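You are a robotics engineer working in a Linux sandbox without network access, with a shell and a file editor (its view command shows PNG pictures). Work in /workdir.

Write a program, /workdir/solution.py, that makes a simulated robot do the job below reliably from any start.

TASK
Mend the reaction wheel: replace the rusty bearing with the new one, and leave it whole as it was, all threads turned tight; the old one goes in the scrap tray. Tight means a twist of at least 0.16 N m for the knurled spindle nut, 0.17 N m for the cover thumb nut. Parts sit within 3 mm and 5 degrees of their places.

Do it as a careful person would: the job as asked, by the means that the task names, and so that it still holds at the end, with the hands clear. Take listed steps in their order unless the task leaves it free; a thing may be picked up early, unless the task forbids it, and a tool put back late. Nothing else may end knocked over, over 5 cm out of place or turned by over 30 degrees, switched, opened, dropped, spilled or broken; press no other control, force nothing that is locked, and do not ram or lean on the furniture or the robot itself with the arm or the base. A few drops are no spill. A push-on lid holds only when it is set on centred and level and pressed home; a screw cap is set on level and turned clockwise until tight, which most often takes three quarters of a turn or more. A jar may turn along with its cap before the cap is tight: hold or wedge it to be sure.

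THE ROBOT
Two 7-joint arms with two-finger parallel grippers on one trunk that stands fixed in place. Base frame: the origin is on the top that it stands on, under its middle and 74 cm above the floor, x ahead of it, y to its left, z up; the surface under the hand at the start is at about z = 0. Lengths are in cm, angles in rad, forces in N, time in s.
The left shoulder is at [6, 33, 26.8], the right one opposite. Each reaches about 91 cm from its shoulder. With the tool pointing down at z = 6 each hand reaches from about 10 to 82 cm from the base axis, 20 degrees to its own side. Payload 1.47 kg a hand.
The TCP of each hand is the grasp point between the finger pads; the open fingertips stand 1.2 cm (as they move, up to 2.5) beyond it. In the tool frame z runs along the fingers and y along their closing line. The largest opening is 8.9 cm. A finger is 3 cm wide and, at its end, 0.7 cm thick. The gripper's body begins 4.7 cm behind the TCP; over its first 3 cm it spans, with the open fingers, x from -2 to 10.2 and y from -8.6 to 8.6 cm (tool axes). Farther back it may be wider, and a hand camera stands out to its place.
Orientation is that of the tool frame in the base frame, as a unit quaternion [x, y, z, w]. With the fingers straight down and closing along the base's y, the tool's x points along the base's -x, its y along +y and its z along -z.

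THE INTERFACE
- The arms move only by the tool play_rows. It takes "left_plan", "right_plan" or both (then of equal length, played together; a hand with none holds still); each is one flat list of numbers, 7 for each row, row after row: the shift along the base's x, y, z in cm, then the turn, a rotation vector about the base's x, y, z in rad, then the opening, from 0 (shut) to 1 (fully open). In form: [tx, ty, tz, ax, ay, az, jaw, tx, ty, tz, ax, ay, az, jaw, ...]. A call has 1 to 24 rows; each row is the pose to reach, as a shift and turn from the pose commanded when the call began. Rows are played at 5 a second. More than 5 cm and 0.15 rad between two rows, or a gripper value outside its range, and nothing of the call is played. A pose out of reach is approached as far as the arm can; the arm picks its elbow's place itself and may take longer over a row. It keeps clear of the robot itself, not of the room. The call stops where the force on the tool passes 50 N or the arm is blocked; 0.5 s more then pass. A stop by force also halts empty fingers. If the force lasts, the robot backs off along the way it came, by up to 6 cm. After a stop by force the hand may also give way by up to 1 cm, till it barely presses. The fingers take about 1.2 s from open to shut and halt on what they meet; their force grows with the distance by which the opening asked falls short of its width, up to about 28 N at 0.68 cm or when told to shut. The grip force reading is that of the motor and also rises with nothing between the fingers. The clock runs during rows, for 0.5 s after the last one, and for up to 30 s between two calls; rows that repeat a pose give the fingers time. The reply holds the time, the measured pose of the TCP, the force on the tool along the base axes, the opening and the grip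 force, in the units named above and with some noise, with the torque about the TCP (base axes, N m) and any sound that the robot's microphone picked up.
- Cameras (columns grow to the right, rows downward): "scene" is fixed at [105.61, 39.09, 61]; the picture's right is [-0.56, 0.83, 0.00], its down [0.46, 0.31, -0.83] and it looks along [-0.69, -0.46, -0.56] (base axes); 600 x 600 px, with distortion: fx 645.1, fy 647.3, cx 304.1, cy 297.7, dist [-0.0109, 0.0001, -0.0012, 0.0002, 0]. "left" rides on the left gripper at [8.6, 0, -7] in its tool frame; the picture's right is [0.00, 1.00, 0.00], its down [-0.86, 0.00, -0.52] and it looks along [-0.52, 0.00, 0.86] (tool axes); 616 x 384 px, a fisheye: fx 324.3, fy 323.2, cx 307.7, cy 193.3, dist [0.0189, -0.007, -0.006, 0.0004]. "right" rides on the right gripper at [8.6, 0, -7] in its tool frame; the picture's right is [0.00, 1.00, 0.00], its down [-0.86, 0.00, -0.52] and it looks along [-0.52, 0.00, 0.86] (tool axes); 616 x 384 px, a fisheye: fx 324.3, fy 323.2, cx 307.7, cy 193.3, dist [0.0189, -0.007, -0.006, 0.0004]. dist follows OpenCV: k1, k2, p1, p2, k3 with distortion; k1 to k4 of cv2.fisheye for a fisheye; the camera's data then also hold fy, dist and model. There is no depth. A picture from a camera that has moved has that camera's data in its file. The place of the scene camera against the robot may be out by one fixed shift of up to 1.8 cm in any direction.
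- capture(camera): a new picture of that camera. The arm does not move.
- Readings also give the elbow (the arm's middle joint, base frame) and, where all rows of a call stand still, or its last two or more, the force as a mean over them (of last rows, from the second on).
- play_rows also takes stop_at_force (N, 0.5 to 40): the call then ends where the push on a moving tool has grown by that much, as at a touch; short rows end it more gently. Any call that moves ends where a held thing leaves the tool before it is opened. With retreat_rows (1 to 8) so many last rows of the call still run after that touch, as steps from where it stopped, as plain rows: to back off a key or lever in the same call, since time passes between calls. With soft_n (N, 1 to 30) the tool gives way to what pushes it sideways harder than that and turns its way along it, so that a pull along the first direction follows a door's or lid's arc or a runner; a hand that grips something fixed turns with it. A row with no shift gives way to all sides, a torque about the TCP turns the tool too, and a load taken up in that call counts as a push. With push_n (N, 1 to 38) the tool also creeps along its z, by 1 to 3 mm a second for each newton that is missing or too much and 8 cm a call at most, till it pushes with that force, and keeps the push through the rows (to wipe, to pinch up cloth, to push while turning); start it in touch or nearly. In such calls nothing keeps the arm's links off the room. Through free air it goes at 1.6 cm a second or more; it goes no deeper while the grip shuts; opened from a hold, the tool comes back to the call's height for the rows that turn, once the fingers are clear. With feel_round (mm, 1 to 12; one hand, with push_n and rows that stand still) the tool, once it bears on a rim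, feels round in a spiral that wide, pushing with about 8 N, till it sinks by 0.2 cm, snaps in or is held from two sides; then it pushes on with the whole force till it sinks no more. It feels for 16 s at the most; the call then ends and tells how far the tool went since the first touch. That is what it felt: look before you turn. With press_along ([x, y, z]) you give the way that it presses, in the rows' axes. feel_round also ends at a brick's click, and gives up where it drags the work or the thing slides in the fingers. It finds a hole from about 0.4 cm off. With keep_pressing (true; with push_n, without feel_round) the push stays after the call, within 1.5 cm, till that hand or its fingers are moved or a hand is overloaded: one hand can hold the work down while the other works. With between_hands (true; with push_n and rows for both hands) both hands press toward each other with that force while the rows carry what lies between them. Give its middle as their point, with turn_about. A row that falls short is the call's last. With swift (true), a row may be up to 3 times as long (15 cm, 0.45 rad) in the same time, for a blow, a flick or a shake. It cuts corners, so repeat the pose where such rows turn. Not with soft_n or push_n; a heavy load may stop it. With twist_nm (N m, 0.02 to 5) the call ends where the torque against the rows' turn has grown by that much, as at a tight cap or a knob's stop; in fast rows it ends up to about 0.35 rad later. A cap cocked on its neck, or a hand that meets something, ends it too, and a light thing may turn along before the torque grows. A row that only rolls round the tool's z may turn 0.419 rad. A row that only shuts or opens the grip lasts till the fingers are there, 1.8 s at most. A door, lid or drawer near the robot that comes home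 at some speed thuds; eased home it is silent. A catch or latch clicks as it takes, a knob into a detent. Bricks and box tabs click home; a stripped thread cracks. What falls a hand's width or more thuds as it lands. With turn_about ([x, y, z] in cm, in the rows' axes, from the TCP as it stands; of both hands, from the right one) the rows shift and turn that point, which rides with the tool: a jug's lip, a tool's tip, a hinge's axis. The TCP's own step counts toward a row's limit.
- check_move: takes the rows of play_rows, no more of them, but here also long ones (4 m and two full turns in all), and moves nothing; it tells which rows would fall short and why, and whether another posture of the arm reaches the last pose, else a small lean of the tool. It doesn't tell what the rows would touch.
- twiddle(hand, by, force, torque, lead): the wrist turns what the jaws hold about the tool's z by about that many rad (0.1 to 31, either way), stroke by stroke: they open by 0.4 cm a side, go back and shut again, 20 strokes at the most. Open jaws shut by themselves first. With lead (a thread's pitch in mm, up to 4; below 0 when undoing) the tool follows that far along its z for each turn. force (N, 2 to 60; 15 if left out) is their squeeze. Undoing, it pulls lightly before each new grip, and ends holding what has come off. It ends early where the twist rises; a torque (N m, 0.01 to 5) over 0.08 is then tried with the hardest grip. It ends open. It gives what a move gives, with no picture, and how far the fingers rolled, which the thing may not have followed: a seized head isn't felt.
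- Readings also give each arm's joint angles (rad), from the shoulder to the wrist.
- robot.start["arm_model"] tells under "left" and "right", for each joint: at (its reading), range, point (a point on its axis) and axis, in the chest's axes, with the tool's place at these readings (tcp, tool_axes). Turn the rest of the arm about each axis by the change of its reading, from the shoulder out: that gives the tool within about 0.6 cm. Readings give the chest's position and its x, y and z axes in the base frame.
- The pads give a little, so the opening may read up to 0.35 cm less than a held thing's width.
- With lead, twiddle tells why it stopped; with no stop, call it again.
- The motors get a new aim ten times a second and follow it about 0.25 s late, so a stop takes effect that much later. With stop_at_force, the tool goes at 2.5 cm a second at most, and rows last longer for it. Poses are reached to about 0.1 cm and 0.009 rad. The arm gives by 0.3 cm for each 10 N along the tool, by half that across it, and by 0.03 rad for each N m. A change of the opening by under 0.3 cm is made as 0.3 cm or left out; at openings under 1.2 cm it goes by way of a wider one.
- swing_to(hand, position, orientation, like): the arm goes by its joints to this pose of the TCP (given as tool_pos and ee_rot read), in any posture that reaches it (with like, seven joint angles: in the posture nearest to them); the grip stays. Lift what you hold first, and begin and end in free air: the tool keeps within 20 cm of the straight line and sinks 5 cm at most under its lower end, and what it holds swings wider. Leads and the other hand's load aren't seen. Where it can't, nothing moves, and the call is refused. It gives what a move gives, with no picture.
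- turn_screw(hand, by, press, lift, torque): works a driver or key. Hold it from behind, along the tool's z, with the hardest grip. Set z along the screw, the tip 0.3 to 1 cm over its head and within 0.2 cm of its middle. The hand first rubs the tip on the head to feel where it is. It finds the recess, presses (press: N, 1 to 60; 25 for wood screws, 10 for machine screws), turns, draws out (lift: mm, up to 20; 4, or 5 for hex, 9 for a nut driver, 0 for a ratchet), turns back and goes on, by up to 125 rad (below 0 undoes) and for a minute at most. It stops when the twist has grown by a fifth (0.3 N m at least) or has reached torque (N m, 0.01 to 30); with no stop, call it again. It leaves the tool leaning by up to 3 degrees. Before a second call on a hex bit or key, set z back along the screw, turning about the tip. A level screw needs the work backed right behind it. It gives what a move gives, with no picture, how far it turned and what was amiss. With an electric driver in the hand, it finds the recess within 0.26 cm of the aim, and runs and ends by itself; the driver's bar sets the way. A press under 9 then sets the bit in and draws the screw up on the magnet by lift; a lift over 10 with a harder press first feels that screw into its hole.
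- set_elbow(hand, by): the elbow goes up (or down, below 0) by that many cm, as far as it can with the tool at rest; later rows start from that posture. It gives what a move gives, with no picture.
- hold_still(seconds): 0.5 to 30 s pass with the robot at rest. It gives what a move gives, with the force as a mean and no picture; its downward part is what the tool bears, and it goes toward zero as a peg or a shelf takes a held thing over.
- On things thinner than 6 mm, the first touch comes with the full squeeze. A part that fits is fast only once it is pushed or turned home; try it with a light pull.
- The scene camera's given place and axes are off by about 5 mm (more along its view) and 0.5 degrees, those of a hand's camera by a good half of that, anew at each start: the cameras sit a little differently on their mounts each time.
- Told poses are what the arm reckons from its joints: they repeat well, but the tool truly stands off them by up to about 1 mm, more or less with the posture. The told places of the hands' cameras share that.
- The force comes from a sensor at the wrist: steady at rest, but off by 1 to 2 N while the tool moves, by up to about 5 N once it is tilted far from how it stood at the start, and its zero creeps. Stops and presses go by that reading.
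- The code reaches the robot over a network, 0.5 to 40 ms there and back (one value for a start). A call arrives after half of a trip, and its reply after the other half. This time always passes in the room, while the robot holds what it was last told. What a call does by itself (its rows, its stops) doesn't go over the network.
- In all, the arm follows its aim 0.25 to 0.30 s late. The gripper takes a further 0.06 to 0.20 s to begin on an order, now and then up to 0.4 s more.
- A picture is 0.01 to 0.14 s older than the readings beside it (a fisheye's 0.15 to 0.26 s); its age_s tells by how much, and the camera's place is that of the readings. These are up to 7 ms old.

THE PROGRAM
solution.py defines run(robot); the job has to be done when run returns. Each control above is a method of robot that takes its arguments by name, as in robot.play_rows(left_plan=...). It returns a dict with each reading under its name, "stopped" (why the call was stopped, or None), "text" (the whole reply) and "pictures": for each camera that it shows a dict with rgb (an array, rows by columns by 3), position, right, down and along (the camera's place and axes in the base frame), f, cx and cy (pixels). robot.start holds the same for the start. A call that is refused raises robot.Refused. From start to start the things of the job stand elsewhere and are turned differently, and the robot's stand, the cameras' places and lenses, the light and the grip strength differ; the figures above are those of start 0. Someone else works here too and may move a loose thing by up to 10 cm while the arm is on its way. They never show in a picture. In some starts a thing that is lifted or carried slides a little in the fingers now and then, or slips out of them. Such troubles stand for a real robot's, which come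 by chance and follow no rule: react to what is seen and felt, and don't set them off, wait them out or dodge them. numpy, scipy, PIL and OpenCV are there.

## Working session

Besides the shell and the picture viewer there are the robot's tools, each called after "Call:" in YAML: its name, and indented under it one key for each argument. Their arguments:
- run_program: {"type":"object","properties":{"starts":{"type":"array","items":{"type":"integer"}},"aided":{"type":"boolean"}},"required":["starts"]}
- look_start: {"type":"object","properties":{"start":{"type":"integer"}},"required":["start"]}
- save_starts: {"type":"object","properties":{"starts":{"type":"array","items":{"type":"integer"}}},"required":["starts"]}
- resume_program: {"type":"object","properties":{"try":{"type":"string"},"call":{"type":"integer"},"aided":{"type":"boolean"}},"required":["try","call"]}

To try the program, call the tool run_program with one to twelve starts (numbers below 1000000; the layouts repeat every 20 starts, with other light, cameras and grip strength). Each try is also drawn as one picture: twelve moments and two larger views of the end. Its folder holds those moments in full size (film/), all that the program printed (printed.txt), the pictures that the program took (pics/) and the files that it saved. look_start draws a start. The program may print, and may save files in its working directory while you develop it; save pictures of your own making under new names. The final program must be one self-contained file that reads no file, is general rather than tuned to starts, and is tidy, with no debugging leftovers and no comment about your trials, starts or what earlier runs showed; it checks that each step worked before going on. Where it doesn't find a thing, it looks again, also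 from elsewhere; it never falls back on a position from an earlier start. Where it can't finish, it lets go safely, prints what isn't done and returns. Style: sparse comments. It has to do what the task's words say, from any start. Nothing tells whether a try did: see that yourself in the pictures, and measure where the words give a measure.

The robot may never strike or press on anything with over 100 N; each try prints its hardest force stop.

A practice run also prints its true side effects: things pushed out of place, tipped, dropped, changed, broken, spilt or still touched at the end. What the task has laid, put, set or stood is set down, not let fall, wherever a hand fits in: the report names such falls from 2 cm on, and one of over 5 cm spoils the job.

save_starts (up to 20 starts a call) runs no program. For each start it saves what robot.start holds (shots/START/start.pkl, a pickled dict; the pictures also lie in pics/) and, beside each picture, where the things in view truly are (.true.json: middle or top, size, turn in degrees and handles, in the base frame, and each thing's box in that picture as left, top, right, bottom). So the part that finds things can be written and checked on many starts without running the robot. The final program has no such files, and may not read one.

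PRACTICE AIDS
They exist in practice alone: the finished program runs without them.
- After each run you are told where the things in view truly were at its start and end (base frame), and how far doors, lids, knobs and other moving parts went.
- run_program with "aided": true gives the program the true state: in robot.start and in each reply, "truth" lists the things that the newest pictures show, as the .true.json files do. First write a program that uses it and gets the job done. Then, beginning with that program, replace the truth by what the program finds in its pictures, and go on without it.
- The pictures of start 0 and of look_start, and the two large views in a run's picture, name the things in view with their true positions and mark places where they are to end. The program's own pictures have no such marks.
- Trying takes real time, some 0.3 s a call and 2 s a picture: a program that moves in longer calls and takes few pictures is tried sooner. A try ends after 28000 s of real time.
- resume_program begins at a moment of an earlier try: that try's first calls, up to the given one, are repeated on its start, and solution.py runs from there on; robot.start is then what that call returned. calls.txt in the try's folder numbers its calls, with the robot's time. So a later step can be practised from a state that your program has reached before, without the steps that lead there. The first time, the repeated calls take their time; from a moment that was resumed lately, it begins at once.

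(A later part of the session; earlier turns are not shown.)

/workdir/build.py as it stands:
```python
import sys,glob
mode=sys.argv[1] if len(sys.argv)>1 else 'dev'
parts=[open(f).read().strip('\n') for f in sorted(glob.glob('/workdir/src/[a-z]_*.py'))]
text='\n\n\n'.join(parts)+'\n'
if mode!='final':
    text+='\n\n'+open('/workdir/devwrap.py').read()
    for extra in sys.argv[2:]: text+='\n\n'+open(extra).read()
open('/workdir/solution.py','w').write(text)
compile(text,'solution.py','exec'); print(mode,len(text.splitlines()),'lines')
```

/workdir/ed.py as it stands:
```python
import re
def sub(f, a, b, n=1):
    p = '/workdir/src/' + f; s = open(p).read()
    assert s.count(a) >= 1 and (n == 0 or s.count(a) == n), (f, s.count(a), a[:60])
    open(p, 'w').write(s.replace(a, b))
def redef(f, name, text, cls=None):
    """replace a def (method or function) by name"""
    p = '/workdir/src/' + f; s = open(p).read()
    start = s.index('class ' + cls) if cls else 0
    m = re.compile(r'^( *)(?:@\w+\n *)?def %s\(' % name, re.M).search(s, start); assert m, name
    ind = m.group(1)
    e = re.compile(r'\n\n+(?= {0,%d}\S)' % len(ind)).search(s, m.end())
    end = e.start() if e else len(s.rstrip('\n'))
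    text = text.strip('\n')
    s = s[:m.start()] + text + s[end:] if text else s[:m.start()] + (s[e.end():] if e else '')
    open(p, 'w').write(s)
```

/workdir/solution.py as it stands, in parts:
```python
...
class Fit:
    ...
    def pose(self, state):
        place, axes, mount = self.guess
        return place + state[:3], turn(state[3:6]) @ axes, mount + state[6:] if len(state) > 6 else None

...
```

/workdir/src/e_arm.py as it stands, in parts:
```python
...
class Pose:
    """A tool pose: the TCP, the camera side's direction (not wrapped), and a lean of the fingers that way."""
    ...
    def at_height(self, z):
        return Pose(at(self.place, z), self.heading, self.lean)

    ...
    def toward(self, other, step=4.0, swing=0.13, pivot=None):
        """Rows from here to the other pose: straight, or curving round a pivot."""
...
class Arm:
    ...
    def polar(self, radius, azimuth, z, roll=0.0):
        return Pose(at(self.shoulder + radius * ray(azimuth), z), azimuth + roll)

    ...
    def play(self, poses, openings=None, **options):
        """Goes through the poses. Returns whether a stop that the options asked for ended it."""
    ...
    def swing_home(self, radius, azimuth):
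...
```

```bash
cd /workdir && cut -c1-150 runs/060_start407/log.txt | grep -v "^[0-9]* [0-9]* r rows" | sed 's/^[0-9]* swing_to.*/refused/' | uniq -c
```

```text
      1 1 1264 r reset_posture 8  [23.30 -4.30 33.94] h1.03 l0.004 F[0.2 0.3 -0.9] T[-0.07 0.04 0.01] w2.41 j0.23 e54   
      1 refused
      1 3 1269 r swing_home<reset_posture swin posit=[32.12111243389943, -18.24576382134321, 36.0] like=[1.072, -0.482, -0.419, 2.185, -0.194, 1.403, 0.0] ori
      1 RESET [0.95 -0.63 -0.30 2.19 -0.17 1.56 0.20]
      1 rows 40 0.3 0 0 [0.85 -0.24 -0.52 2.34 -0.15 1.01 0.12] heading 0.3
      1 rows 48 0.3 0.25 0.9 [1.61 -0.29 -1.48 2.78 -0.28 -0.43 -0.23] heading 0.55
      1 rows 48 0.3 -0.25 1.3 [2.81 -0.69 -2.20 2.68 0.51 -1.54 -0.48] heading 0.04999999999999999
      1 rows 48 0.3 -1.0 0.9 [3.05 -0.83 -2.03 1.99 1.53 -1.60 -0.71] heading -0.7
      1 rows 44 0.3 -0.5 0 [2.62 -0.98 -1.61 1.65 2.16 -1.50 -1.85] heading -0.2
      1 9 1288 r reset_posture 5  [48.00 -20.02 34.05] h-0.20 l0.006 F[0.3 0.3 -1.0] T[-0.06 0.05 0.01] w2.41 j-2.25 e49   
      9 refused
      1 19 1291 r reset_posture 13  [57.96 -33.02 29.94] h-0.02 l1.503 F[-0.4 0.1 -1.3] T[-0.05 -0.17 0.01] w2.41 j-2.54 e52   
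      9 refused
      1 RESET [2.06 0.58 -2.05 2.58 3.01 0.70 -2.54]
      1 29 1294 r reset_posture 2  [57.96 -33.02 34.03] h-0.04 l1.503 F[0.0 0.1 -1.5] T[-0.05 -0.19 0.01] w2.41 j-2.44 e52   
      9 refused
      1 39 1298 r reset_posture 13  [61.35 -15.90 36.00] h0.30 l0.004 F[0.1 0.2 -1.0] T[-0.04 0.04 0.00] w2.41 j-0.30 e49   
      1 40 1300 r swing_home<reset_posture swin posit=[34.663274379168925, -24.144679460094153, 36.0] like=[1.072, -0.482, -0.419, 2.185, -0.194, 1.403, 0.0] 
      1 RESET2 [0.84 -0.65 -0.36 2.19 -0.21 1.57 0.25]
      1 rows 40 0.0 0 0 [0.74 -0.27 -0.70 2.33 -0.21 1.02 0.17] heading 0.0
      1 rows 48 0.0 -0.25 0.9 [0.18 -0.13 -0.22 2.50 -2.15 0.22 2.27] heading -0.25
      1 rows 48 0.0 0.25 1.3 [1.24 -1.54 -1.72 2.61 -2.86 0.49 1.26] heading 0.25
      1 rows 48 0.0 1.0 0.9 [1.96 -0.67 -2.24 1.88 -2.56 -0.74 1.28] heading 1.0
      1 rows 44 0.0 0.5 0 [3.00 -0.36 -3.05 1.65 -3.06 -1.04 2.49] heading 0.5684812469474396
      1 46 1320 r reset_posture 5  [50.28 -33.15 33.95] h0.57 l0.154 F[-0.1 0.2 -1.2] T[-0.04 -0.03 -0.01] w2.32 j2.53 e52   
      9 refused
      1 56 1324 r reset_posture 13  [58.04 -33.07 30.00] h-0.02 l1.499 F[-0.1 0.0 -1.2] T[-0.04 -0.16 0.02] w2.32 j-0.18 e54   
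      3 refused
      1 60 1328 r swing_home<reset_posture swin posit=[40.99996833649674, -33.047079127278145, 36.0] like=[1.072, -0.482, -0.419, 2.185, -0.194, 1.403, 0.0] o
      1 RESET [0.75 -0.53 -0.55 2.07 -0.27 1.53 0.27]
      1 rows 40 0.5 0 0 [0.98 -0.22 -0.45 2.33 -0.11 1.01 0.09] heading 0.5
      1 rows 48 0.5 0.25 0.9 [1.82 -0.32 -1.46 2.78 -0.19 -0.43 -0.31] heading 0.75
      1 rows 48 0.5 -0.25 1.3 [3.00 -0.69 -2.19 2.68 0.51 -1.54 -0.49] heading 0.25
      1 rows 48 0.5 -1.0 0.9 [3.06 -0.88 -1.91 2.33 1.13 -1.65 -0.70] heading -0.1818161311576092
      1 rows 44 0.5 -0.5 0 [2.81 -0.97 -1.61 1.65 2.16 -1.49 -1.86] heading 0.0
      1 66 1346 r reset_posture 5  [44.54 -11.90 34.03] h0.01 l0.006 F[0.1 0.2 -0.8] T[-0.06 0.02 0.00] w2.27 j-2.24 e49   
      9 refused
      1 76 1350 r reset_posture 13  [57.95 -33.02 29.96] h0.06 l1.503 F[0.3 0.4 -1.1] T[-0.05 -0.14 -0.03] w2.27 j-2.65 e54   
      9 refused
      1 RESET [2.15 0.49 -2.15 2.58 3.03 0.69 -2.65]
      1 86 1352 r reset_posture 2  [57.98 -33.06 34.07] h0.04 l1.503 F[0.2 -0.3 -1.2] T[-0.04 -0.15 0.06] w2.27 j-2.49 e52   
      9 refused
      1 96 1356 r reset_posture 13  [61.35 -15.83 35.97] h0.31 l0.002 F[0.0 0.0 -1.7] T[-0.02 0.01 0.01] w2.27 j-0.33 e48   
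      1 97 1359 r swing_home<reset_posture swin posit=[34.65303557958675, -24.111605765103803, 36.0] like=[1.072, -0.482, -0.419, 2.185, -0.194, 1.403, 0.0] o
      1 RESET2 [0.85 -0.66 -0.36 2.19 -0.22 1.57 0.26]
      1 rows 40 0.8 0 0 [1.12 -0.21 -0.31 2.33 -0.07 1.00 0.06] heading 0.8
      1 rows 48 0.8 -0.25 0.9 [-0.57 -0.43 1.40 2.78 -0.19 -0.43 0.66] heading 0.55
      1 rows 48 0.8 0.25 1.3 [-1.65 -0.75 2.12 2.67 -0.51 -1.57 0.56] heading 1.05
      1 rows 48 0.8 1.0 0.9 [-2.09 -0.69 2.23 1.98 -1.64 -1.44 0.72] heading 1.8
      1 rows 44 0.8 0.5 0 [-1.54 -0.88 1.72 1.62 -2.26 -1.43 1.93] heading 1.3
      1 103 1378 r reset_posture 5  [36.73 -1.47 34.01] h1.30 l0.004 F[0.0 0.3 -1.0] T[-0.06 0.01 0.00] w2.27 j2.25 e49   
      9 refused
      1 113 1383 r reset_posture 17  [58.04 -32.96 29.98] h0.03 l1.501 F[-0.2 0.2 -1.5] T[-0.06 -0.19 0.00] w2.27 j2.46 e51   
      4 refused
      1 118 1388 r swing_home<reset_posture swin posit=[40.99999741522176, -32.986548811588904, 36.0] like=[1.072, -0.482, -0.419, 2.185, -0.194, 1.403, 0.0] 
      1 RESET [0.74 -0.53 -0.54 2.07 -0.27 1.54 0.27]
      1 rows 40 -0.3 0 0 [0.64 -0.32 -0.88 2.33 -0.28 1.04 0.23] heading -0.3
      1 rows 48 -0.3 0.25 0.9 [1.04 -0.18 -1.60 2.74 -0.62 -0.47 0.10] heading -0.04999999999999999
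      1 rows 48 -0.3 -0.25 1.3 [2.24 -0.67 -2.22 2.68 0.52 -1.53 -0.47] heading -0.55
      1 rows 48 -0.3 -1.0 0.9 [2.54 -0.72 -2.17 2.00 1.61 -1.48 -0.70] heading -1.3
      1 rows 44 -0.3 -0.5 0 [2.02 -0.93 -1.66 1.64 2.21 -1.45 -1.90] heading -0.8
      1 124 1407 r reset_posture 5  [48.08 -45.98 34.02] h-0.80 l0.006 F[0.0 0.4 -1.3] T[-0.08 0.00 0.00] w2.27 j-2.24 e49   
      9 refused
      1 134 1411 r reset_posture 15  [58.05 -33.06 29.97] h-0.06 l1.499 F[-0.1 0.2 -1.2] T[-0.05 -0.16 0.00] w2.27 j-2.57 e53   
      9 refused
      1 RESET [2.09 0.54 -2.08 2.58 3.00 0.69 -2.57]
      1 144 1413 r reset_posture 2  [58.02 -32.99 33.99] h-0.08 l1.499 F[-0.1 0.0 -1.1] T[-0.04 -0.14 0.01] w2.27 j-2.41 e52   
      9 refused
      1 154 1417 r reset_posture 13  [61.45 -15.88 36.01] h0.29 l0.004 F[-0.1 0.2 -1.1] T[-0.03 -0.02 0.00] w2.27 j-0.31 e48   
      1 155 1419 r swing_home<reset_posture swin posit=[34.66486222921496, -24.149820714803248, 36.0] like=[1.072, -0.482, -0.419, 2.185, -0.194, 1.403, 0.0] 
      1 RESET2 [0.84 -0.65 -0.36 2.19 -0.21 1.57 0.25]
      1 END calls 155 real 199 cpu 1
```

```bash
cd /workdir && cat > e39.py <<'E'
from ed import *
redef('e_arm.py', 'reset_posture', '''
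    def reset_posture(self):
        """Goes high up and swings by the joints into the posture that the arm began with.

        Where no swing is found on the spot, leaning outward unbends a backward wrist, and from far out one is easier.
        """
        leaning, far = Pose(self.polar(52, 0, 30).place, 0, 1.5), self.polar(58, -0.3 * self.side, 36)
        for start in [self.pose.at_height(34)] + [leaning] * (self.bend < 0) + [far]:
            with contextlib.suppress(OutOfReach):
                self.play(self.pose.toward(start, pivot=self.shoulder) + [start])
            azimuth = self.azimuth(self.place)
            goals = itertools.product((30, 35, 41), (azimuth, azimuth / 2, self.side / 2))
            if self.place[2] < 25 or any(self.swing_home(*goal) for goal in goals):
                return
''')
E
python3 e39.py; python3 build.py final; awk 'length>120' solution.py | wc -l; python3 -m pyflakes solution.py 2>&1 | head; diff good_050.py solution.py; cp solution.py cand_061.py
```

```text
final 2260 lines
0
python3.13: No module named pyflakes
1015c1015,1016
<         self.bend, self.roll = value("joint angles")[5], self.side * value("joint angles")[6]
---
>         joints = value("joint angles")
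>         self.swivel, self.bend, self.roll = joints[2], joints[5], self.side * joints[6]
1116c1117,1118
<         """Goes to the pose and trims away what the readings show to be left over."""
---
>         """Goes to the pose and trims away what the readings show to be left over, unless it touches something."""
>         free_force = self.force
1120c1122
<             if norm(miss * (1, 1, 0.4)) < within and norm(twist) < 0.007:
---
>             if norm(miss * (1, 1, 0.4)) < within and norm(twist) < 0.007 or norm(self.force - free_force) > 3.5:
1141,1150c1143,1164
<         """Goes high up and swings by the joints into the posture that the arm began with."""
<         with contextlib.suppress(OutOfReach):
<             self.go(self.pose.at_height(34))
<         here = np.clip(gap(self.place, self.shoulder), 30, 48), self.azimuth(self.place)
<         for radius, azimuth in [here, (42, here[1] / 2), (40, 0), (34, self.side / 2)] * bool(self.place[2] > 25):
<             goal = self.polar(radius, azimuth, 36)
<             with contextlib.suppress(self.robot.Refused):
<                 self.read(self.robot.swing_to(hand=self.name, position=goal.place.tolist(), like=self.home,
<                                               orientation=Rotation.from_matrix(goal.axes).as_quat().tolist()))
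<                 return self.aim_at_reading()
---
>         """Goes high up and swings by the joints into the posture that the arm began with.
> 
>         Where no swing is found on the spot, leaning outward unbends a backward wrist, and from far out one is easier.
>         """
>         leaning, far = Pose(self.polar(52, 0, 30).place, 0, 1.5), self.polar(58, -0.3 * self.side, 36)
>         for start in [self.pose.at_height(34)] + [leaning] * (self.bend < 0) + [far]:
>             with contextlib.suppress(OutOfReach):
>                 self.play(self.pose.toward(start, pivot=self.shoulder) + [start])
>             azimuth = self.azimuth(self.place)
>             goals = itertools.product((30, 35, 41), (azimuth, azimuth / 2, self.side / 2))
>             if self.place[2] < 25 or any(self.swing_home(*goal) for goal in goals):
>                 return
> 
>     def swing_home(self, radius, azimuth):
>         goal = self.polar(radius, azimuth, 36)
>         try:
>             self.read(self.robot.swing_to(hand=self.name, position=goal.place.tolist(), like=self.home,
>                                           orientation=Rotation.from_matrix(goal.axes).as_quat().tolist()))
>         except self.robot.Refused:
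>             return False
>         self.aim_at_reading()
>         return self.bend > 0 and abs(self.swivel) < PI / 2
2043c2057
<             if not held and not arm.feel_to(arm.pose.place[2] + 0.8, 5, 0.2):
---
>             if (not held or nut.place[2] >= nut.start_z) and not arm.feel_to(arm.pose.place[2] + 0.8, 5, 0.2):
2076c2090
<             arm.go(arm.pose.at_height(nut.entry_z + load.offset[2] + 0.6), 0.7)
---
>             arm.go(arm.pose.at_height(nut.entry_z + load.offset[2] + 0.9), 0.7)
2150c2164,2165
<             fits = [Fit(shots, part.shape, part.seat + z * UP, part.axes, [0.06, 0.06, 0.2, 0, 0, 0], (3, 2, 1.5))
---
>             play, reaches = (0.25, (5, 4, 3, 2, 1.5)) if len(shots) > 1 else (0.06, (3, 2, 1.5))
>             fits = [Fit(shots, part.shape, part.seat + z * UP, part.axes, [play, play, 0.2, 0, 0, 0], reaches)
```

Call:
run_program:
  starts: [500,501,502,503,504,505,506,507,508,509]

```text
start 500: the program ran to its end; ended at 981 s after 512 calls; force stops 0; side effects: none; picture: runs/061_start500/film.png
truly, at the start (base frame, cm): new bearing middle [66.8, 2.5, 0.7], turned -43.0 degrees; domed wheel cover middle [55.5, 3.7, 6.9], turned -180.0 degrees; cover thumb nut middle [62.3, 3.7, 6.6], turned -180.0 degrees; cover thumb nut middle [48.7, 3.7, 6.6], turned -180.0 degrees; scrap top [29.2, -13.7, 0.4], turned -144.0 degrees; leaflet middle [65.1, -21.0, 13.3], turned -167.0 degrees; scrap tray middle [29.2, -13.7, 1.3], turned -144.0 degrees; wiring chart middle [55.5, -53.6, 13.3], turned 0.0 degrees
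truly, at the end (base frame, cm): domed wheel cover middle [55.6, 3.7, 6.9], turned 180.0 degrees; cover thumb nut middle [62.3, 3.7, 6.6], turned -86.0 degrees; cover thumb nut middle [48.7, 3.7, 6.6], turned -77.0 degrees; rusty bearing middle [29.1, -13.7, 1.1], turned 147.0 degrees; scrap top [29.2, -13.7, 0.4], turned -144.0 degrees; wiring chart middle [55.5, -53.6, 13.3], turned 0.0 degrees
The wheel is mended and the rusty bearing lies in the tray.

start 501: the program ran to its end; ended at 1021 s after 516 calls; force stops 0; side effects: none; picture: runs/061_start501/film.png
truly, at the start (base frame, cm): new bearing middle [54.2, 34.7, 0.7], turned 31.0 degrees; domed wheel cover middle [29.6, 20.6, 6.9], turned -135.0 degrees; cover thumb nut middle [34.4, 25.5, 6.6], turned -135.0 degrees; cover thumb nut middle [24.7, 15.8, 6.6], turned -135.0 degrees; scrap top [14.6, -3.8, 0.4], turned -162.0 degrees; leaflet middle [52.5, 10.0, 13.3], turned -127.0 degrees; wiring chart middle [70.1, -19.9, 13.3], turned 45.0 degrees; scrap tray middle [14.6, -3.8, 1.3], turned -162.0 degrees
truly, at the end (base frame, cm): domed wheel cover middle [29.6, 20.7, 6.9], turned -135.0 degrees; cover thumb nut middle [34.4, 25.5, 6.6], turned -43.0 degrees; cover thumb nut middle [24.7, 15.8, 6.6], turned -38.0 degrees; rusty bearing middle [14.5, -3.9, 1.1], turned -167.0 degrees; scrap top [14.6, -3.8, 0.4], turned -162.0 degrees
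The wheel is mended and the rusty bearing lies in the tray.

start 502: the program ran to its end; ended at 982 s after 507 calls; force stops 0; side effects: none; picture: runs/061_start502/film.png
truly, at the start (base frame, cm): new bearing middle [25.8, 5.3, 0.7], turned 6.0 degrees; domed wheel cover middle [44.5, -3.7, 6.9], turned 0.0 degrees; cover thumb nut middle [37.7, -3.7, 6.6], turned 0.0 degrees; cover thumb nut middle [51.3, -3.7, 6.6], turned 0.0 degrees; scrap top [76.0, -8.7, 0.4], turned 1.0 degrees; leaflet middle [56.4, 26.5, 13.3], turned -4.0 degrees; wiring chart middle [44.5, 53.6, 13.3], turned 180.0 degrees
truly, at the end (base frame, cm): new bearing middle [44.5, -3.7, 3.7], turned -19.0 degrees; domed wheel cover middle [44.5, -3.7, 6.9], turned 0.0 degrees; cover thumb nut middle [37.7, -3.7, 6.6], turned 106.0 degrees; cover thumb nut middle [51.3, -3.7, 6.6], turned 104.0 degrees; rusty bearing middle [75.8, -8.8, 1.1], turned -42.0 degrees; scrap top [76.0, -8.7, 0.4], turned 1.0 degrees; wiring chart middle [44.5, 53.6, 13.3], turned 180.0 degrees
The wheel is mended and the rusty bearing lies in the tray.

start 503: the program ran to its end; ended at 1004 s after 531 calls; force stops 0; side effects: none; picture: runs/061_start503/film.png
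truly, at the start (base frame, cm): new bearing middle [21.1, 26.2, 0.7], turned -132.0 degrees; domed wheel cover middle [21.3, 10.5, 6.9], turned -90.0 degrees; cover thumb nut middle [21.3, 17.3, 6.6], turned -90.0 degrees; cover thumb nut middle [21.3, 3.7, 6.6], turned -90.0 degrees; scrap top [18.8, -22.1, 0.4], turned -84.0 degrees; leaflet middle [51.4, 1.8, 13.3], turned -92.0 degrees; wiring chart middle [78.6, 10.5, 13.3], turned 90.0 degrees
truly, at the end (base frame, cm): new bearing middle [21.3, 10.5, 3.7], turned -124.0 degrees; brass flywheel middle [21.2, 10.5, 4.7], turned -91.0 degrees; domed wheel cover middle [21.2, 10.6, 6.9], turned -90.0 degrees; knurled spindle nut middle [21.3, 10.5, 7.0], turned 46.0 degrees; cover thumb nut middle [21.3, 17.3, 6.6], turned 16.0 degrees; cover thumb nut middle [21.3, 3.7, 6.6], turned 9.0 degrees; rusty bearing middle [19.0, -21.9, 1.1], turned -157.0 degrees; scrap top [18.8, -22.1, 0.4], turned -84.0 degrees
The wheel is mended and the rusty bearing lies in the tray.

start 504: the program ran to its end; ended at 965 s after 515 calls; force stops 0; side effects: none; picture: runs/061_start504/film.png
truly, at the start (base frame, cm): new bearing middle [35.6, 26.0, 0.7], turned -25.0 degrees; domed wheel cover middle [29.6, 13.6, 6.9], turned -135.0 degrees; cover thumb nut middle [34.4, 18.4, 6.6], turned -135.0 degrees; cover thumb nut middle [24.7, 8.8, 6.6], turned -135.0 degrees; scrap top [17.0, -7.5, 0.4], turned -158.0 degrees; leaflet middle [51.5, 1.9, 13.3], turned -137.0 degrees
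truly, at the end (base frame, cm): domed wheel cover middle [29.7, 13.6, 6.9], turned -135.0 degrees; cover thumb nut middle [34.4, 18.4, 6.6], turned -28.0 degrees; cover thumb nut middle [24.7, 8.8, 6.6], turned -27.0 degrees; rusty bearing middle [16.9, -7.3, 1.1], turned -171.0 degrees; scrap top [17.0, -7.5, 0.4], turned -158.0 degrees
The wheel is mended and the rusty bearing lies in the tray.

start 505: the program ran to its end; ended at 1021 s after 528 calls; force stops 0; side effects: none; picture: runs/061_start505/film.png
truly, at the start (base frame, cm): new bearing middle [36.8, 18.9, 0.7], turned -25.0 degrees; domed wheel cover middle [26.3, 15.5, 6.9], turned -90.0 degrees; cover thumb nut middle [26.3, 22.3, 6.6], turned -90.0 degrees; cover thumb nut middle [26.3, 8.7, 6.6], turned -90.0 degrees; scrap top [23.4, -18.5, 0.4], turned -62.0 degrees; leaflet middle [54.5, 20.7, 13.3], turned -94.0 degrees
truly, at the end (base frame, cm): domed wheel cover middle [26.4, 15.5, 6.9], turned -90.0 degrees; cover thumb nut middle [26.3, 22.3, 6.6], turned -25.0 degrees; cover thumb nut middle [26.3, 8.7, 6.6], turned -12.0 degrees; rusty bearing middle [23.3, -18.4, 1.1], turned 171.0 degrees; scrap top [23.4, -18.5, 0.4], turned -62.0 degrees
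The wheel is mended and the rusty bearing lies in the tray.

start 506: the program ran to its end; ended at 977 s after 508 calls; force stops 0; side effects: none; picture: runs/061_start506/film.png
truly, at the start (base frame, cm): new bearing middle [47.2, 33.7, 0.7], turned 105.0 degrees; domed wheel cover middle [33.1, 17.1, 6.9], turned -135.0 degrees; cover thumb nut middle [37.9, 21.9, 6.6], turned -135.0 degrees; cover thumb nut middle [28.3, 12.3, 6.6], turned -135.0 degrees; scrap top [20.6, -3.9, 0.4], turned -75.0 degrees; leaflet middle [45.9, -7.7, 13.3], turned -133.0 degrees; scrap tray middle [20.6, -3.9, 1.3], turned -75.0 degrees
truly, at the end (base frame, cm): domed wheel cover middle [33.1, 17.0, 6.9], turned -135.0 degrees; cover thumb nut middle [37.9, 21.9, 6.6], turned -40.0 degrees; cover thumb nut middle [28.3, 12.3, 6.6], turned -27.0 degrees; rusty bearing middle [20.6, -3.9, 1.1], turned -104.0 degrees; scrap top [20.6, -3.9, 0.4], turned -75.0 degrees
The wheel is mended and the rusty bearing lies in the tray.

start 507: the program ran to its end; ended at 1344 s after 723 calls; force stops 0; side effects: none; picture: runs/061_start507/film.png
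truly, at the start (base frame, cm): new bearing middle [20.0, -13.2, 0.7], turned -2.0 degrees; domed wheel cover middle [8.7, -10.5, 6.9], turned 90.0 degrees; cover thumb nut middle [8.7, -17.3, 6.6], turned 90.0 degrees; cover thumb nut middle [8.7, -3.7, 6.6], turned 90.0 degrees; scrap top [11.4, 12.7, 0.4], turned -145.0 degrees
truly, at the end (base frame, cm): domed wheel cover middle [8.6, -10.4, 6.9], turned 90.0 degrees; cover thumb nut middle [8.7, -17.3, 6.6], turned -124.0 degrees; cover thumb nut middle [8.7, -3.7, 6.6], turned 115.0 degrees; rusty bearing middle [11.8, 12.6, 1.1], turned 85.0 degrees; scrap top [11.4, 12.7, 0.4], turned -145.0 degrees
The wheel is mended and the rusty bearing lies in the tray.

start 508: the program ran to its end; ended at 970 s after 528 calls; force stops 0; side effects: none; picture: runs/061_start508/film.png
truly, at the start (base frame, cm): new bearing middle [72.3, 11.2, 0.7], turned -71.0 degrees; domed wheel cover middle [55.5, 3.7, 6.9], turned -180.0 degrees; cover thumb nut middle [62.3, 3.7, 6.6], turned -180.0 degrees; cover thumb nut middle [48.7, 3.7, 6.6], turned -180.0 degrees; scrap top [33.2, 4.7, 0.4], turned 161.0 degrees; leaflet middle [65.6, -19.1, 13.3], turned -164.0 degrees; scrap tray middle [33.2, 4.7, 1.3], turned 161.0 degrees
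truly, at the end (base frame, cm): domed wheel cover middle [55.6, 3.7, 6.9], turned 180.0 degrees; cover thumb nut middle [62.3, 3.7, 6.6], turned -76.0 degrees; cover thumb nut middle [48.7, 3.7, 6.6], turned -76.0 degrees; rusty bearing middle [33.1, 4.9, 1.1], turned 113.0 degrees; scrap top [33.2, 4.7, 0.4], turned 161.0 degrees; wiring chart middle [55.5, -53.6, 13.3], turned 0.0 degrees
The wheel is mended and the rusty bearing lies in the tray.

start 509: the program ran to its end; ended at 1104 s after 578 calls; force stops 0; side effects: none; picture: runs/061_start509/film.png
truly, at the start (base frame, cm): new bearing middle [70.9, -1.9, 0.7], turned -11.0 degrees; domed wheel cover middle [55.5, 3.7, 6.9], turned -180.0 degrees; cover thumb nut middle [62.3, 3.7, 6.6], turned -180.0 degrees; cover thumb nut middle [48.7, 3.7, 6.6], turned -180.0 degrees; scrap top [29.5, -1.0, 0.4], turned -160.0 degrees; leaflet middle [60.1, -19.8, 13.3], turned 177.0 degrees; scrap tray middle [29.5, -1.0, 1.3], turned -160.0 degrees
truly, at the end (base frame, cm): domed wheel cover middle [55.6, 3.7, 6.9], turned -180.0 degrees; cover thumb nut middle [62.3, 3.7, 6.6], turned -83.0 degrees; cover thumb nut middle [48.7, 3.7, 6.6], turned -72.0 degrees; rusty bearing middle [29.6, -1.0, 1.1], turned 156.0 degrees; scrap top [29.5, -1.1, 0.4], turned -160.0 degrees; wiring chart middle [55.5, -53.6, 13.3], turned 0.0 degrees
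the new bearing slipped out of the fingers
The wheel is mended and the rusty bearing lies in the tray.
```

```bash
cd /workdir && cat > e40.py <<'E'
from ed import *
sub('e_arm.py', "self.polar(52, 0, 30).place, 0, 1.5)", "self.polar(52, 0, 38).place, 0, 1.5)")
E
python3 e40.py; python3 build.py dev x_sw.py
```

```text
dev 2387 lines
```

Call:
resume_program:
  try: "051_start407"
  call: 803

```text
start 407: the program ran to its end; ended at 1413 s after 149 calls; force stops 0; side effects: rw nut0 is still touched; picture: runs/062_start407/film.png
truly, at the start (base frame, cm): new bearing middle [20.0, -13.2, 0.7], turned -2.0 degrees; domed wheel cover middle [8.7, -10.5, 6.9], turned 90.0 degrees; cover thumb nut middle [8.7, -17.3, 6.6], turned 90.0 degrees; cover thumb nut middle [8.7, -3.7, 6.6], turned 90.0 degrees; scrap top [11.4, 12.7, 0.4], turned -145.0 degrees; scrap tray middle [11.4, 12.7, 1.3], turned -145.0 degrees
truly, at the end (base frame, cm): domed wheel cover middle [8.8, -10.5, 6.9], turned 90.0 degrees; cover thumb nut middle [34.5, -24.2, 34.4], turned -88.0 degrees; cover thumb nut middle [8.7, -3.7, 6.6], turned 108.0 degrees; rusty bearing middle [11.6, 12.7, 1.1], turned 159.0 degrees; scrap top [11.4, 12.8, 0.4], turned -145.0 degrees
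```

```bash
cd /workdir && cut -c1-130 runs/062_start407/log.txt | grep -v "^[0-9]* [0-9]* r rows\|^rows 4[08]" | sed 's/^[0-9]* swing_to.*/refused/' | uniq -c
```

```text
      1 1 1264 r reset_posture 8  [23.30 -4.30 33.94] h1.03 l0.004 F[0.2 0.3 -0.9] T[-0.07 0.04 0.01] w2.41 j0.23 e54   
      1 refused
      1 3 1269 r swing_home<reset_posture swin posit=[32.12111243389943, -18.24576382134321, 36.0] like=[1.072, -0.482, -0.419, 2.185, -0.
      1 RESET [0.95 -0.63 -0.29 2.19 -0.18 1.56 0.20]
      1 rows 44 0.3 -0.5 0 [2.61 -0.98 -1.61 1.65 2.16 -1.50 -1.85] heading -0.2
      1 9 1288 r reset_posture 5  [48.09 -20.00 34.04] h-0.21 l0.006 F[0.4 0.8 -1.1] T[-0.14 0.06 0.01] w2.41 j-2.24 e49   
      9 refused
      1 19 1292 r reset_posture 13  [58.03 -33.04 38.04] h-0.07 l1.496 F[-0.2 0.3 -1.2] T[-0.05 -0.15 -0.02] w2.41 j-2.65 e54   
      9 refused
      1 29 1296 r reset_posture 13  [61.39 -15.86 36.01] h0.29 l0.004 F[-0.4 0.4 -1.0] T[-0.09 -0.05 0.00] w2.41 j-0.31 e49   
      1 30 1298 r swing_home<reset_posture swin posit=[34.6592377886534, -24.131624197553364, 36.0] like=[1.072, -0.482, -0.419, 2.185, -0
      1 RESET [0.84 -0.65 -0.36 2.19 -0.22 1.57 0.25]
      1 rows 44 0.0 0.5 0 [2.99 -0.37 -3.02 1.64 -3.08 -1.04 2.50] heading 0.5664713681892315
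      1 36 1317 r reset_posture 5  [50.27 -33.11 34.03] h0.57 l0.147 F[0.0 0.3 -0.7] T[-0.05 0.01 -0.01] w2.41 j2.53 e52   
      9 refused
      1 46 1321 r reset_posture 13  [57.95 -32.98 37.98] h0.00 l1.501 F[-0.1 0.3 -1.4] T[-0.05 -0.18 -0.02] w2.41 j0.25 e56   
      1 47 1325 r swing_home<reset_posture swin posit=[35.99999777679199, -32.98845043396466, 36.0] like=[1.072, -0.482, -0.419, 2.185, -0
      1 RESET [0.72 -0.70 -0.47 2.18 -0.29 1.60 0.34]
      1 rows 44 0.5 -0.5 0 [2.81 -0.97 -1.62 1.64 2.17 -1.49 -1.86] heading 0.0
      1 53 1343 r reset_posture 5  [44.61 -11.97 34.04] h-0.00 l0.004 F[-0.1 0.4 -1.0] T[-0.07 -0.01 0.01] w2.32 j-2.24 e49   
      9 refused
      1 63 1347 r reset_posture 13  [57.99 -33.09 37.89] h-0.02 l1.497 F[-0.1 -0.2 -1.4] T[-0.04 -0.17 0.06] w2.32 j-2.66 e54   
      9 refused
      1 73 1351 r reset_posture 13  [61.41 -15.85 35.95] h0.30 l0.002 F[0.2 0.5 -0.5] T[-0.08 0.04 0.01] w2.32 j-0.31 e48   
      1 74 1354 r swing_home<reset_posture swin posit=[34.65868107076338, -24.129825295730157, 36.0] like=[1.072, -0.482, -0.419, 2.185, -
      1 RESET [0.84 -0.65 -0.36 2.19 -0.21 1.57 0.25]
      1 rows 44 0.8 0.5 0 [-1.53 -0.89 1.71 1.62 -2.25 -1.43 1.93] heading 1.3
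      1 80 1373 r reset_posture 5  [36.73 -1.37 34.03] h1.30 l0.008 F[0.0 0.3 -1.1] T[-0.06 0.01 0.00] w2.32 j2.26 e49   
      9 refused
      1 90 1377 r reset_posture 17  [58.06 -32.95 38.03] h0.04 l1.497 F[-0.1 0.1 -1.6] T[-0.05 -0.21 0.01] w2.32 j2.44 e53   
      1 91 1383 r swing_home<reset_posture swin posit=[35.999986163614935, -32.97118710510602, 36.0] like=[1.072, -0.482, -0.419, 2.185, -
      1 RESET [0.71 -0.70 -0.46 2.19 -0.29 1.60 0.34]
      1 rows 44 -0.3 -0.5 0 [2.03 -0.93 -1.67 1.63 2.21 -1.46 -1.90] heading -0.8
      1 97 1401 r reset_posture 5  [48.05 -46.04 34.07] h-0.79 l0.003 F[-0.4 0.2 -0.8] T[-0.06 -0.04 0.00] w2.32 j-2.26 e49   
      9 refused
      1 107 1405 r reset_posture 15  [57.99 -33.04 37.97] h0.06 l1.497 F[-0.3 -0.4 -1.4] T[-0.04 -0.16 0.07] w2.32 j-2.61 e54   
      9 refused
      1 117 1409 r reset_posture 13  [61.39 -15.84 35.91] h0.30 l0.004 F[0.3 0.6 -0.8] T[-0.12 0.05 0.00] w2.32 j-0.30 e49   
      1 118 1412 r swing_home<reset_posture swin posit=[34.6563141995872, -24.122181771711205, 36.0] like=[1.072, -0.482, -0.419, 2.185, -
      1 RESET [0.83 -0.65 -0.35 2.19 -0.21 1.57 0.25]
      1 END calls 118 real 179 cpu 1
```

View /workdir/runs/061_start509/film.png

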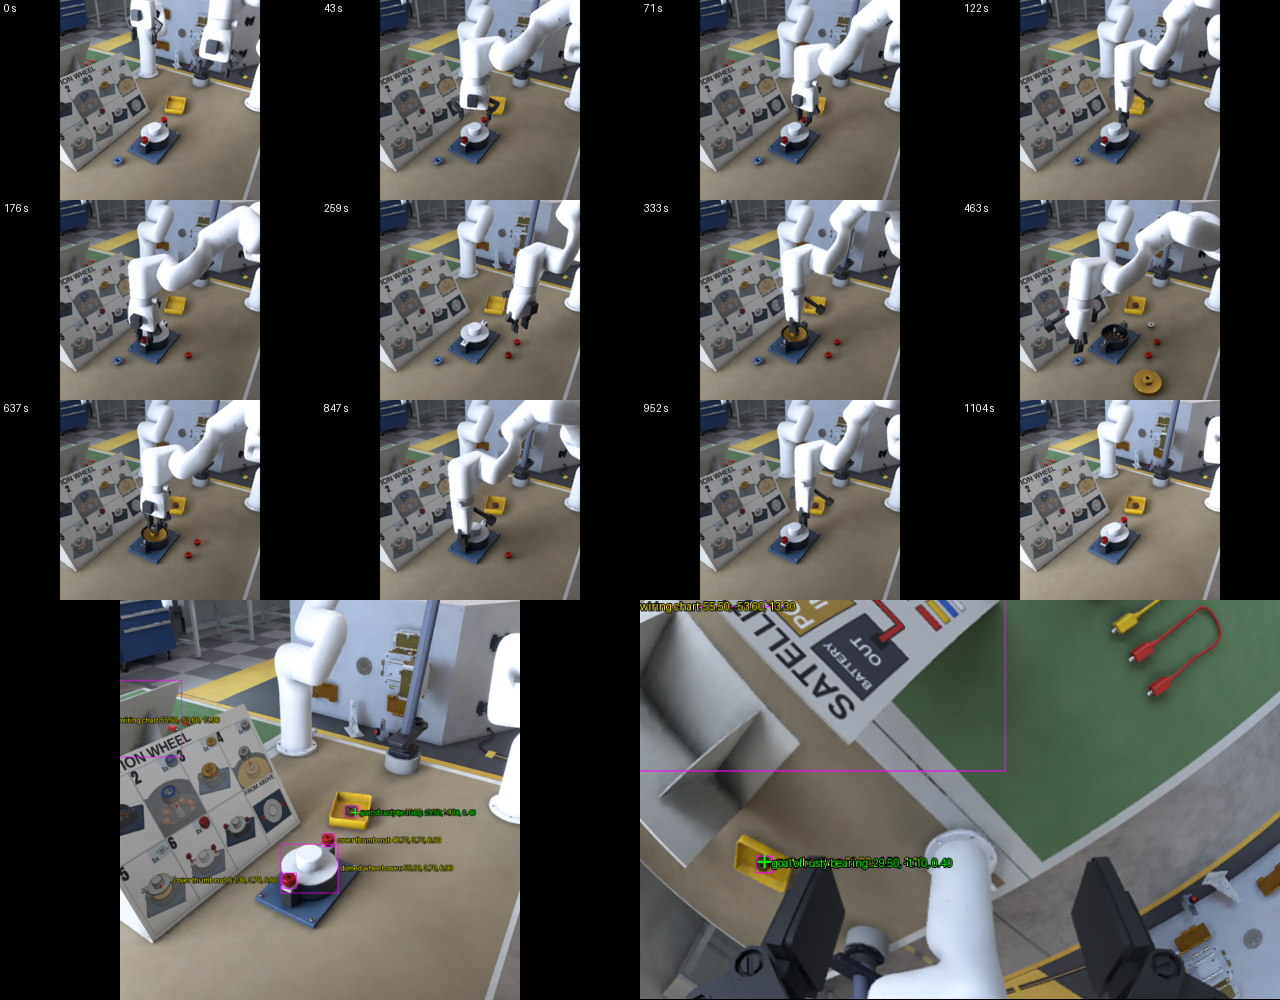

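```bash
cd /workdir && python3 build.py final && cp solution.py cand_063.py && rm -rf src_bak8 && cp -r src src_bak8 && diff cand_061.py solution.py
```

```text
final 2260 lines
1147c1147
<         leaning, far = Pose(self.polar(52, 0, 30).place, 0, 1.5), self.polar(58, -0.3 * self.side, 36)
---
>         leaning, far = Pose(self.polar(52, 0, 38).place, 0, 1.5), self.polar(58, -0.3 * self.side, 36)
```

Call:
run_program:
  starts: [510,511,512,513,514,515,516,517,518,519]

```text
start 510: the program ran to its end; ended at 1007 s after 532 calls; force stops 0; side effects: none; picture: runs/063_start510/film.png
truly, at the start (base frame, cm): new bearing middle [28.5, 40.4, 0.7], turned 24.0 degrees; domed wheel cover middle [21.3, 10.5, 6.9], turned -90.0 degrees; cover thumb nut middle [21.3, 17.3, 6.6], turned -90.0 degrees; cover thumb nut middle [21.3, 3.7, 6.6], turned -90.0 degrees; scrap top [19.1, -22.6, 0.4], turned -78.0 degrees; leaflet middle [48.3, 5.5, 13.3], turned -81.0 degrees; wiring chart middle [78.6, 10.5, 13.3], turned 90.0 degrees
truly, at the end (base frame, cm): domed wheel cover middle [21.3, 10.4, 6.9], turned -90.0 degrees; cover thumb nut middle [21.3, 17.3, 6.6], turned 17.0 degrees; cover thumb nut middle [21.3, 3.7, 6.6], turned 20.0 degrees; rusty bearing middle [19.3, -22.7, 1.1], turned -160.0 degrees; scrap top [19.1, -22.6, 0.4], turned -78.0 degrees
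The wheel is mended and the rusty bearing lies in the tray.

start 511: the program ran to its end; ended at 1051 s after 542 calls; force stops 0; side effects: none; picture: runs/063_start511/film.png
truly, at the start (base frame, cm): new bearing middle [39.8, 27.7, 0.7], turned -130.0 degrees; domed wheel cover middle [29.6, 20.6, 6.9], turned -135.0 degrees; cover thumb nut middle [34.4, 25.5, 6.6], turned -135.0 degrees; cover thumb nut middle [24.7, 15.8, 6.6], turned -135.0 degrees; scrap top [17.3, 6.1, 0.4], turned -81.0 degrees; leaflet middle [44.3, 0.5, 13.3], turned -131.0 degrees; scrap tray middle [17.3, 6.1, 1.3], turned -81.0 degrees
truly, at the end (base frame, cm): domed wheel cover middle [29.6, 20.7, 6.9], turned -135.0 degrees; cover thumb nut middle [34.4, 25.5, 6.6], turned -54.0 degrees; cover thumb nut middle [24.7, 15.8, 6.6], turned -27.0 degrees; rusty bearing middle [17.4, 6.1, 1.1], turned -106.0 degrees; scrap top [17.3, 6.1, 0.4], turned -81.0 degrees
the fingers missed the thumb nut
The wheel is mended and the rusty bearing lies in the tray.

start 512: the program ran to its end; ended at 953 s after 497 calls; force stops 0; side effects: none; picture: runs/063_start512/film.png
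truly, at the start (base frame, cm): new bearing middle [61.8, 9.1, 0.7], turned 6.0 degrees; domed wheel cover middle [45.5, 3.7, 6.9], turned -180.0 degrees; cover thumb nut middle [52.3, 3.7, 6.6], turned -180.0 degrees; cover thumb nut middle [38.7, 3.7, 6.6], turned -180.0 degrees; scrap top [18.4, -8.5, 0.4], turned -159.0 degrees; leaflet middle [55.3, -16.4, 13.3], turned 178.0 degrees; scrap tray middle [18.4, -8.5, 1.3], turned -159.0 degrees; wiring chart middle [45.5, -53.6, 13.3], turned 0.0 degrees
truly, at the end (base frame, cm): domed wheel cover middle [45.5, 3.6, 6.9], turned 180.0 degrees; cover thumb nut middle [52.3, 3.7, 6.6], turned -76.0 degrees; cover thumb nut middle [38.7, 3.7, 6.6], turned -68.0 degrees; rusty bearing middle [18.5, -8.6, 1.1], turned 143.0 degrees; scrap top [18.4, -8.5, 0.4], turned -159.0 degrees; wiring chart middle [45.5, -53.6, 13.3], turned 0.0 degrees
The wheel is mended and the rusty bearing lies in the tray.

start 513: the program ran to its end; ended at 1112 s after 599 calls; force stops 0; side effects: none; picture: runs/063_start513/film.png
truly, at the start (base frame, cm): new bearing middle [29.6, 21.5, 0.7], turned -69.0 degrees; domed wheel cover middle [22.5, 13.6, 6.9], turned -135.0 degrees; cover thumb nut middle [27.3, 18.4, 6.6], turned -135.0 degrees; cover thumb nut middle [17.7, 8.8, 6.6], turned -135.0 degrees; scrap top [9.7, -17.4, 0.4], turned -150.0 degrees; leaflet middle [44.7, -3.1, 13.3], turned -146.0 degrees
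truly, at the end (base frame, cm): domed wheel cover middle [22.5, 13.6, 6.9], turned -134.0 degrees; cover thumb nut middle [27.3, 18.4, 6.6], turned -6.0 degrees; cover thumb nut middle [17.7, 8.8, 6.6], turned -16.0 degrees; rusty bearing middle [9.6, -17.2, 1.1], turned -96.0 degrees; scrap top [9.7, -17.4, 0.4], turned -150.0 degrees
the flywheel slipped out of the fingers
The wheel is mended and the rusty bearing lies in the tray.

start 514: the program ran to its end; ended at 1014 s after 529 calls; force stops 0; side effects: none; picture: runs/063_start514/film.png
truly, at the start (base frame, cm): new bearing middle [70.8, -1.6, 0.7], turned 92.0 degrees; domed wheel cover middle [55.5, 3.7, 6.9], turned -180.0 degrees; cover thumb nut middle [62.3, 3.7, 6.6], turned -180.0 degrees; cover thumb nut middle [48.7, 3.7, 6.6], turned -180.0 degrees; scrap top [37.8, 7.5, 0.4], turned 148.0 degrees; scrap tray middle [37.8, 7.5, 1.3], turned 148.0 degrees; leaflet middle [62.5, -18.3, 13.3], turned 174.0 degrees
truly, at the end (base frame, cm): domed wheel cover middle [55.4, 3.8, 6.9], turned -180.0 degrees; cover thumb nut middle [62.3, 3.7, 6.6], turned -86.0 degrees; cover thumb nut middle [48.7, 3.7, 6.6], turned -73.0 degrees; rusty bearing middle [37.8, 7.8, 1.1], turned 103.0 degrees; scrap top [37.8, 7.5, 0.4], turned 148.0 degrees; wiring chart middle [55.5, -53.6, 13.3], turned 0.0 degrees
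The wheel is mended and the rusty bearing lies in the tray.

start 515: the program ran to its end; ended at 1007 s after 507 calls; force stops 0; side effects: none; picture: runs/063_start515/film.png
truly, at the start (base frame, cm): new bearing middle [36.5, 14.8, 0.7], turned 29.0 degrees; domed wheel cover middle [45.5, 3.7, 6.9], turned -180.0 degrees; cover thumb nut middle [52.3, 3.7, 6.6], turned -180.0 degrees; cover thumb nut middle [38.7, 3.7, 6.6], turned -180.0 degrees; scrap top [23.2, 9.9, 0.4], turned 160.0 degrees; leaflet middle [55.4, -15.0, 13.3], turned -180.0 degrees; scrap tray middle [23.2, 9.9, 1.3], turned 160.0 degrees
truly, at the end (base frame, cm): domed wheel cover middle [45.5, 3.6, 6.9], turned -180.0 degrees; cover thumb nut middle [52.3, 3.7, 6.6], turned -89.0 degrees; cover thumb nut middle [38.7, 3.7, 6.6], turned -79.0 degrees; rusty bearing middle [23.2, 10.1, 1.1], turned 112.0 degrees; scrap top [23.2, 9.9, 0.4], turned 160.0 degrees; wiring chart middle [45.5, -53.6, 13.3], turned 0.0 degrees
The wheel is mended and the rusty bearing lies in the tray.

start 516: the program ran to its end; ended at 1075 s after 557 calls; force stops 0; side effects: none; picture: runs/063_start516/film.png
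truly, at the start (base frame, cm): new bearing middle [43.5, 29.0, 0.7], turned -34.0 degrees; domed wheel cover middle [29.6, 13.6, 6.9], turned -135.0 degrees; cover thumb nut middle [34.4, 18.4, 6.6], turned -135.0 degrees; cover thumb nut middle [24.7, 8.8, 6.6], turned -135.0 degrees; scrap top [21.0, -0.3, 0.4], turned 109.0 degrees; leaflet middle [45.9, -5.0, 13.3], turned -130.0 degrees; scrap tray middle [21.0, -0.3, 1.3], turned 109.0 degrees
truly, at the end (base frame, cm): domed wheel cover middle [29.6, 13.6, 6.9], turned -135.0 degrees; cover thumb nut middle [34.4, 18.4, 6.6], turned -18.0 degrees; cover thumb nut middle [24.7, 8.8, 6.6], turned -27.0 degrees; rusty bearing middle [21.1, -0.2, 1.1], turned -74.0 degrees; scrap top [21.0, -0.3, 0.4], turned 109.0 degrees
the fingers missed the cover
The wheel is mended and the rusty bearing lies in the tray.

start 517: the program ran to its end; ended at 981 s after 501 calls; force stops 0; side effects: none; picture: runs/063_start517/film.png
truly, at the start (base frame, cm): new bearing middle [38.5, 14.3, 0.7], turned -36.0 degrees; domed wheel cover middle [29.6, 20.6, 6.9], turned -135.0 degrees; cover thumb nut middle [34.4, 25.5, 6.6], turned -135.0 degrees; cover thumb nut middle [24.7, 15.8, 6.6], turned -135.0 degrees; scrap top [13.7, 8.2, 0.4], turned -180.0 degrees; leaflet middle [51.2, 4.6, 13.3], turned -133.0 degrees; scrap tray middle [13.7, 8.2, 1.3], turned -180.0 degrees
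truly, at the end (base frame, cm): domed wheel cover middle [29.5, 20.6, 6.9], turned -135.0 degrees; cover thumb nut middle [34.4, 25.5, 6.6], turned -18.0 degrees; cover thumb nut middle [24.7, 15.8, 6.6], turned -31.0 degrees; rusty bearing middle [13.7, 8.1, 1.1], turned 164.0 degrees; scrap top [13.7, 8.2, 0.4], turned -180.0 degrees
The wheel is mended and the rusty bearing lies in the tray.

start 518: the program ran to its end; ended at 965 s after 497 calls; force stops 0; side effects: none; picture: runs/063_start518/film.png
truly, at the start (base frame, cm): new bearing middle [69.0, 6.2, 0.7], turned 26.0 degrees; domed wheel cover middle [55.5, 3.7, 6.9], turned -180.0 degrees; cover thumb nut middle [62.3, 3.7, 6.6], turned -180.0 degrees; cover thumb nut middle [48.7, 3.7, 6.6], turned -180.0 degrees; scrap top [28.3, -6.3, 0.4], turned 152.0 degrees; scrap tray middle [28.3, -6.3, 1.3], turned 152.0 degrees; leaflet middle [64.2, -21.4, 13.3], turned -170.0 degrees
truly, at the end (base frame, cm): domed wheel cover middle [55.5, 3.7, 6.9], turned -180.0 degrees; cover thumb nut middle [62.3, 3.7, 6.6], turned -77.0 degrees; cover thumb nut middle [48.7, 3.7, 6.6], turned -82.0 degrees; rusty bearing middle [28.3, -6.3, 1.1], turned 100.0 degrees; scrap top [28.3, -6.3, 0.4], turned 152.0 degrees; wiring chart middle [55.5, -53.6, 13.3], turned 0.0 degrees
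The wheel is mended and the rusty bearing lies in the tray.

start 519: the program ran to its end; ended at 1041 s after 543 calls; force stops 0; side effects: none; picture: runs/063_start519/film.png
truly, at the start (base frame, cm): new bearing middle [44.3, 29.7, 0.7], turned 6.0 degrees; domed wheel cover middle [33.1, 17.1, 6.9], turned -135.0 degrees; cover thumb nut middle [37.9, 21.9, 6.6], turned -135.0 degrees; cover thumb nut middle [28.3, 12.3, 6.6], turned -135.0 degrees; scrap top [14.6, 2.4, 0.4], turned -144.0 degrees; leaflet middle [53.0, 1.0, 13.3], turned -144.0 degrees; scrap tray middle [14.6, 2.4, 1.3], turned -144.0 degrees; wiring chart middle [73.6, -23.4, 13.3], turned 45.0 degrees
truly, at the end (base frame, cm): domed wheel cover middle [33.1, 17.0, 6.9], turned -135.0 degrees; cover thumb nut middle [37.9, 21.9, 6.6], turned -46.0 degrees; cover thumb nut middle [28.3, 12.3, 6.6], turned -26.0 degrees; rusty bearing middle [14.5, 2.3, 1.1], turned -145.0 degrees; scrap top [14.6, 2.4, 0.4], turned -143.0 degrees
the fingers missed the thumb nut
The wheel is mended and the rusty bearing lies in the tray.
```

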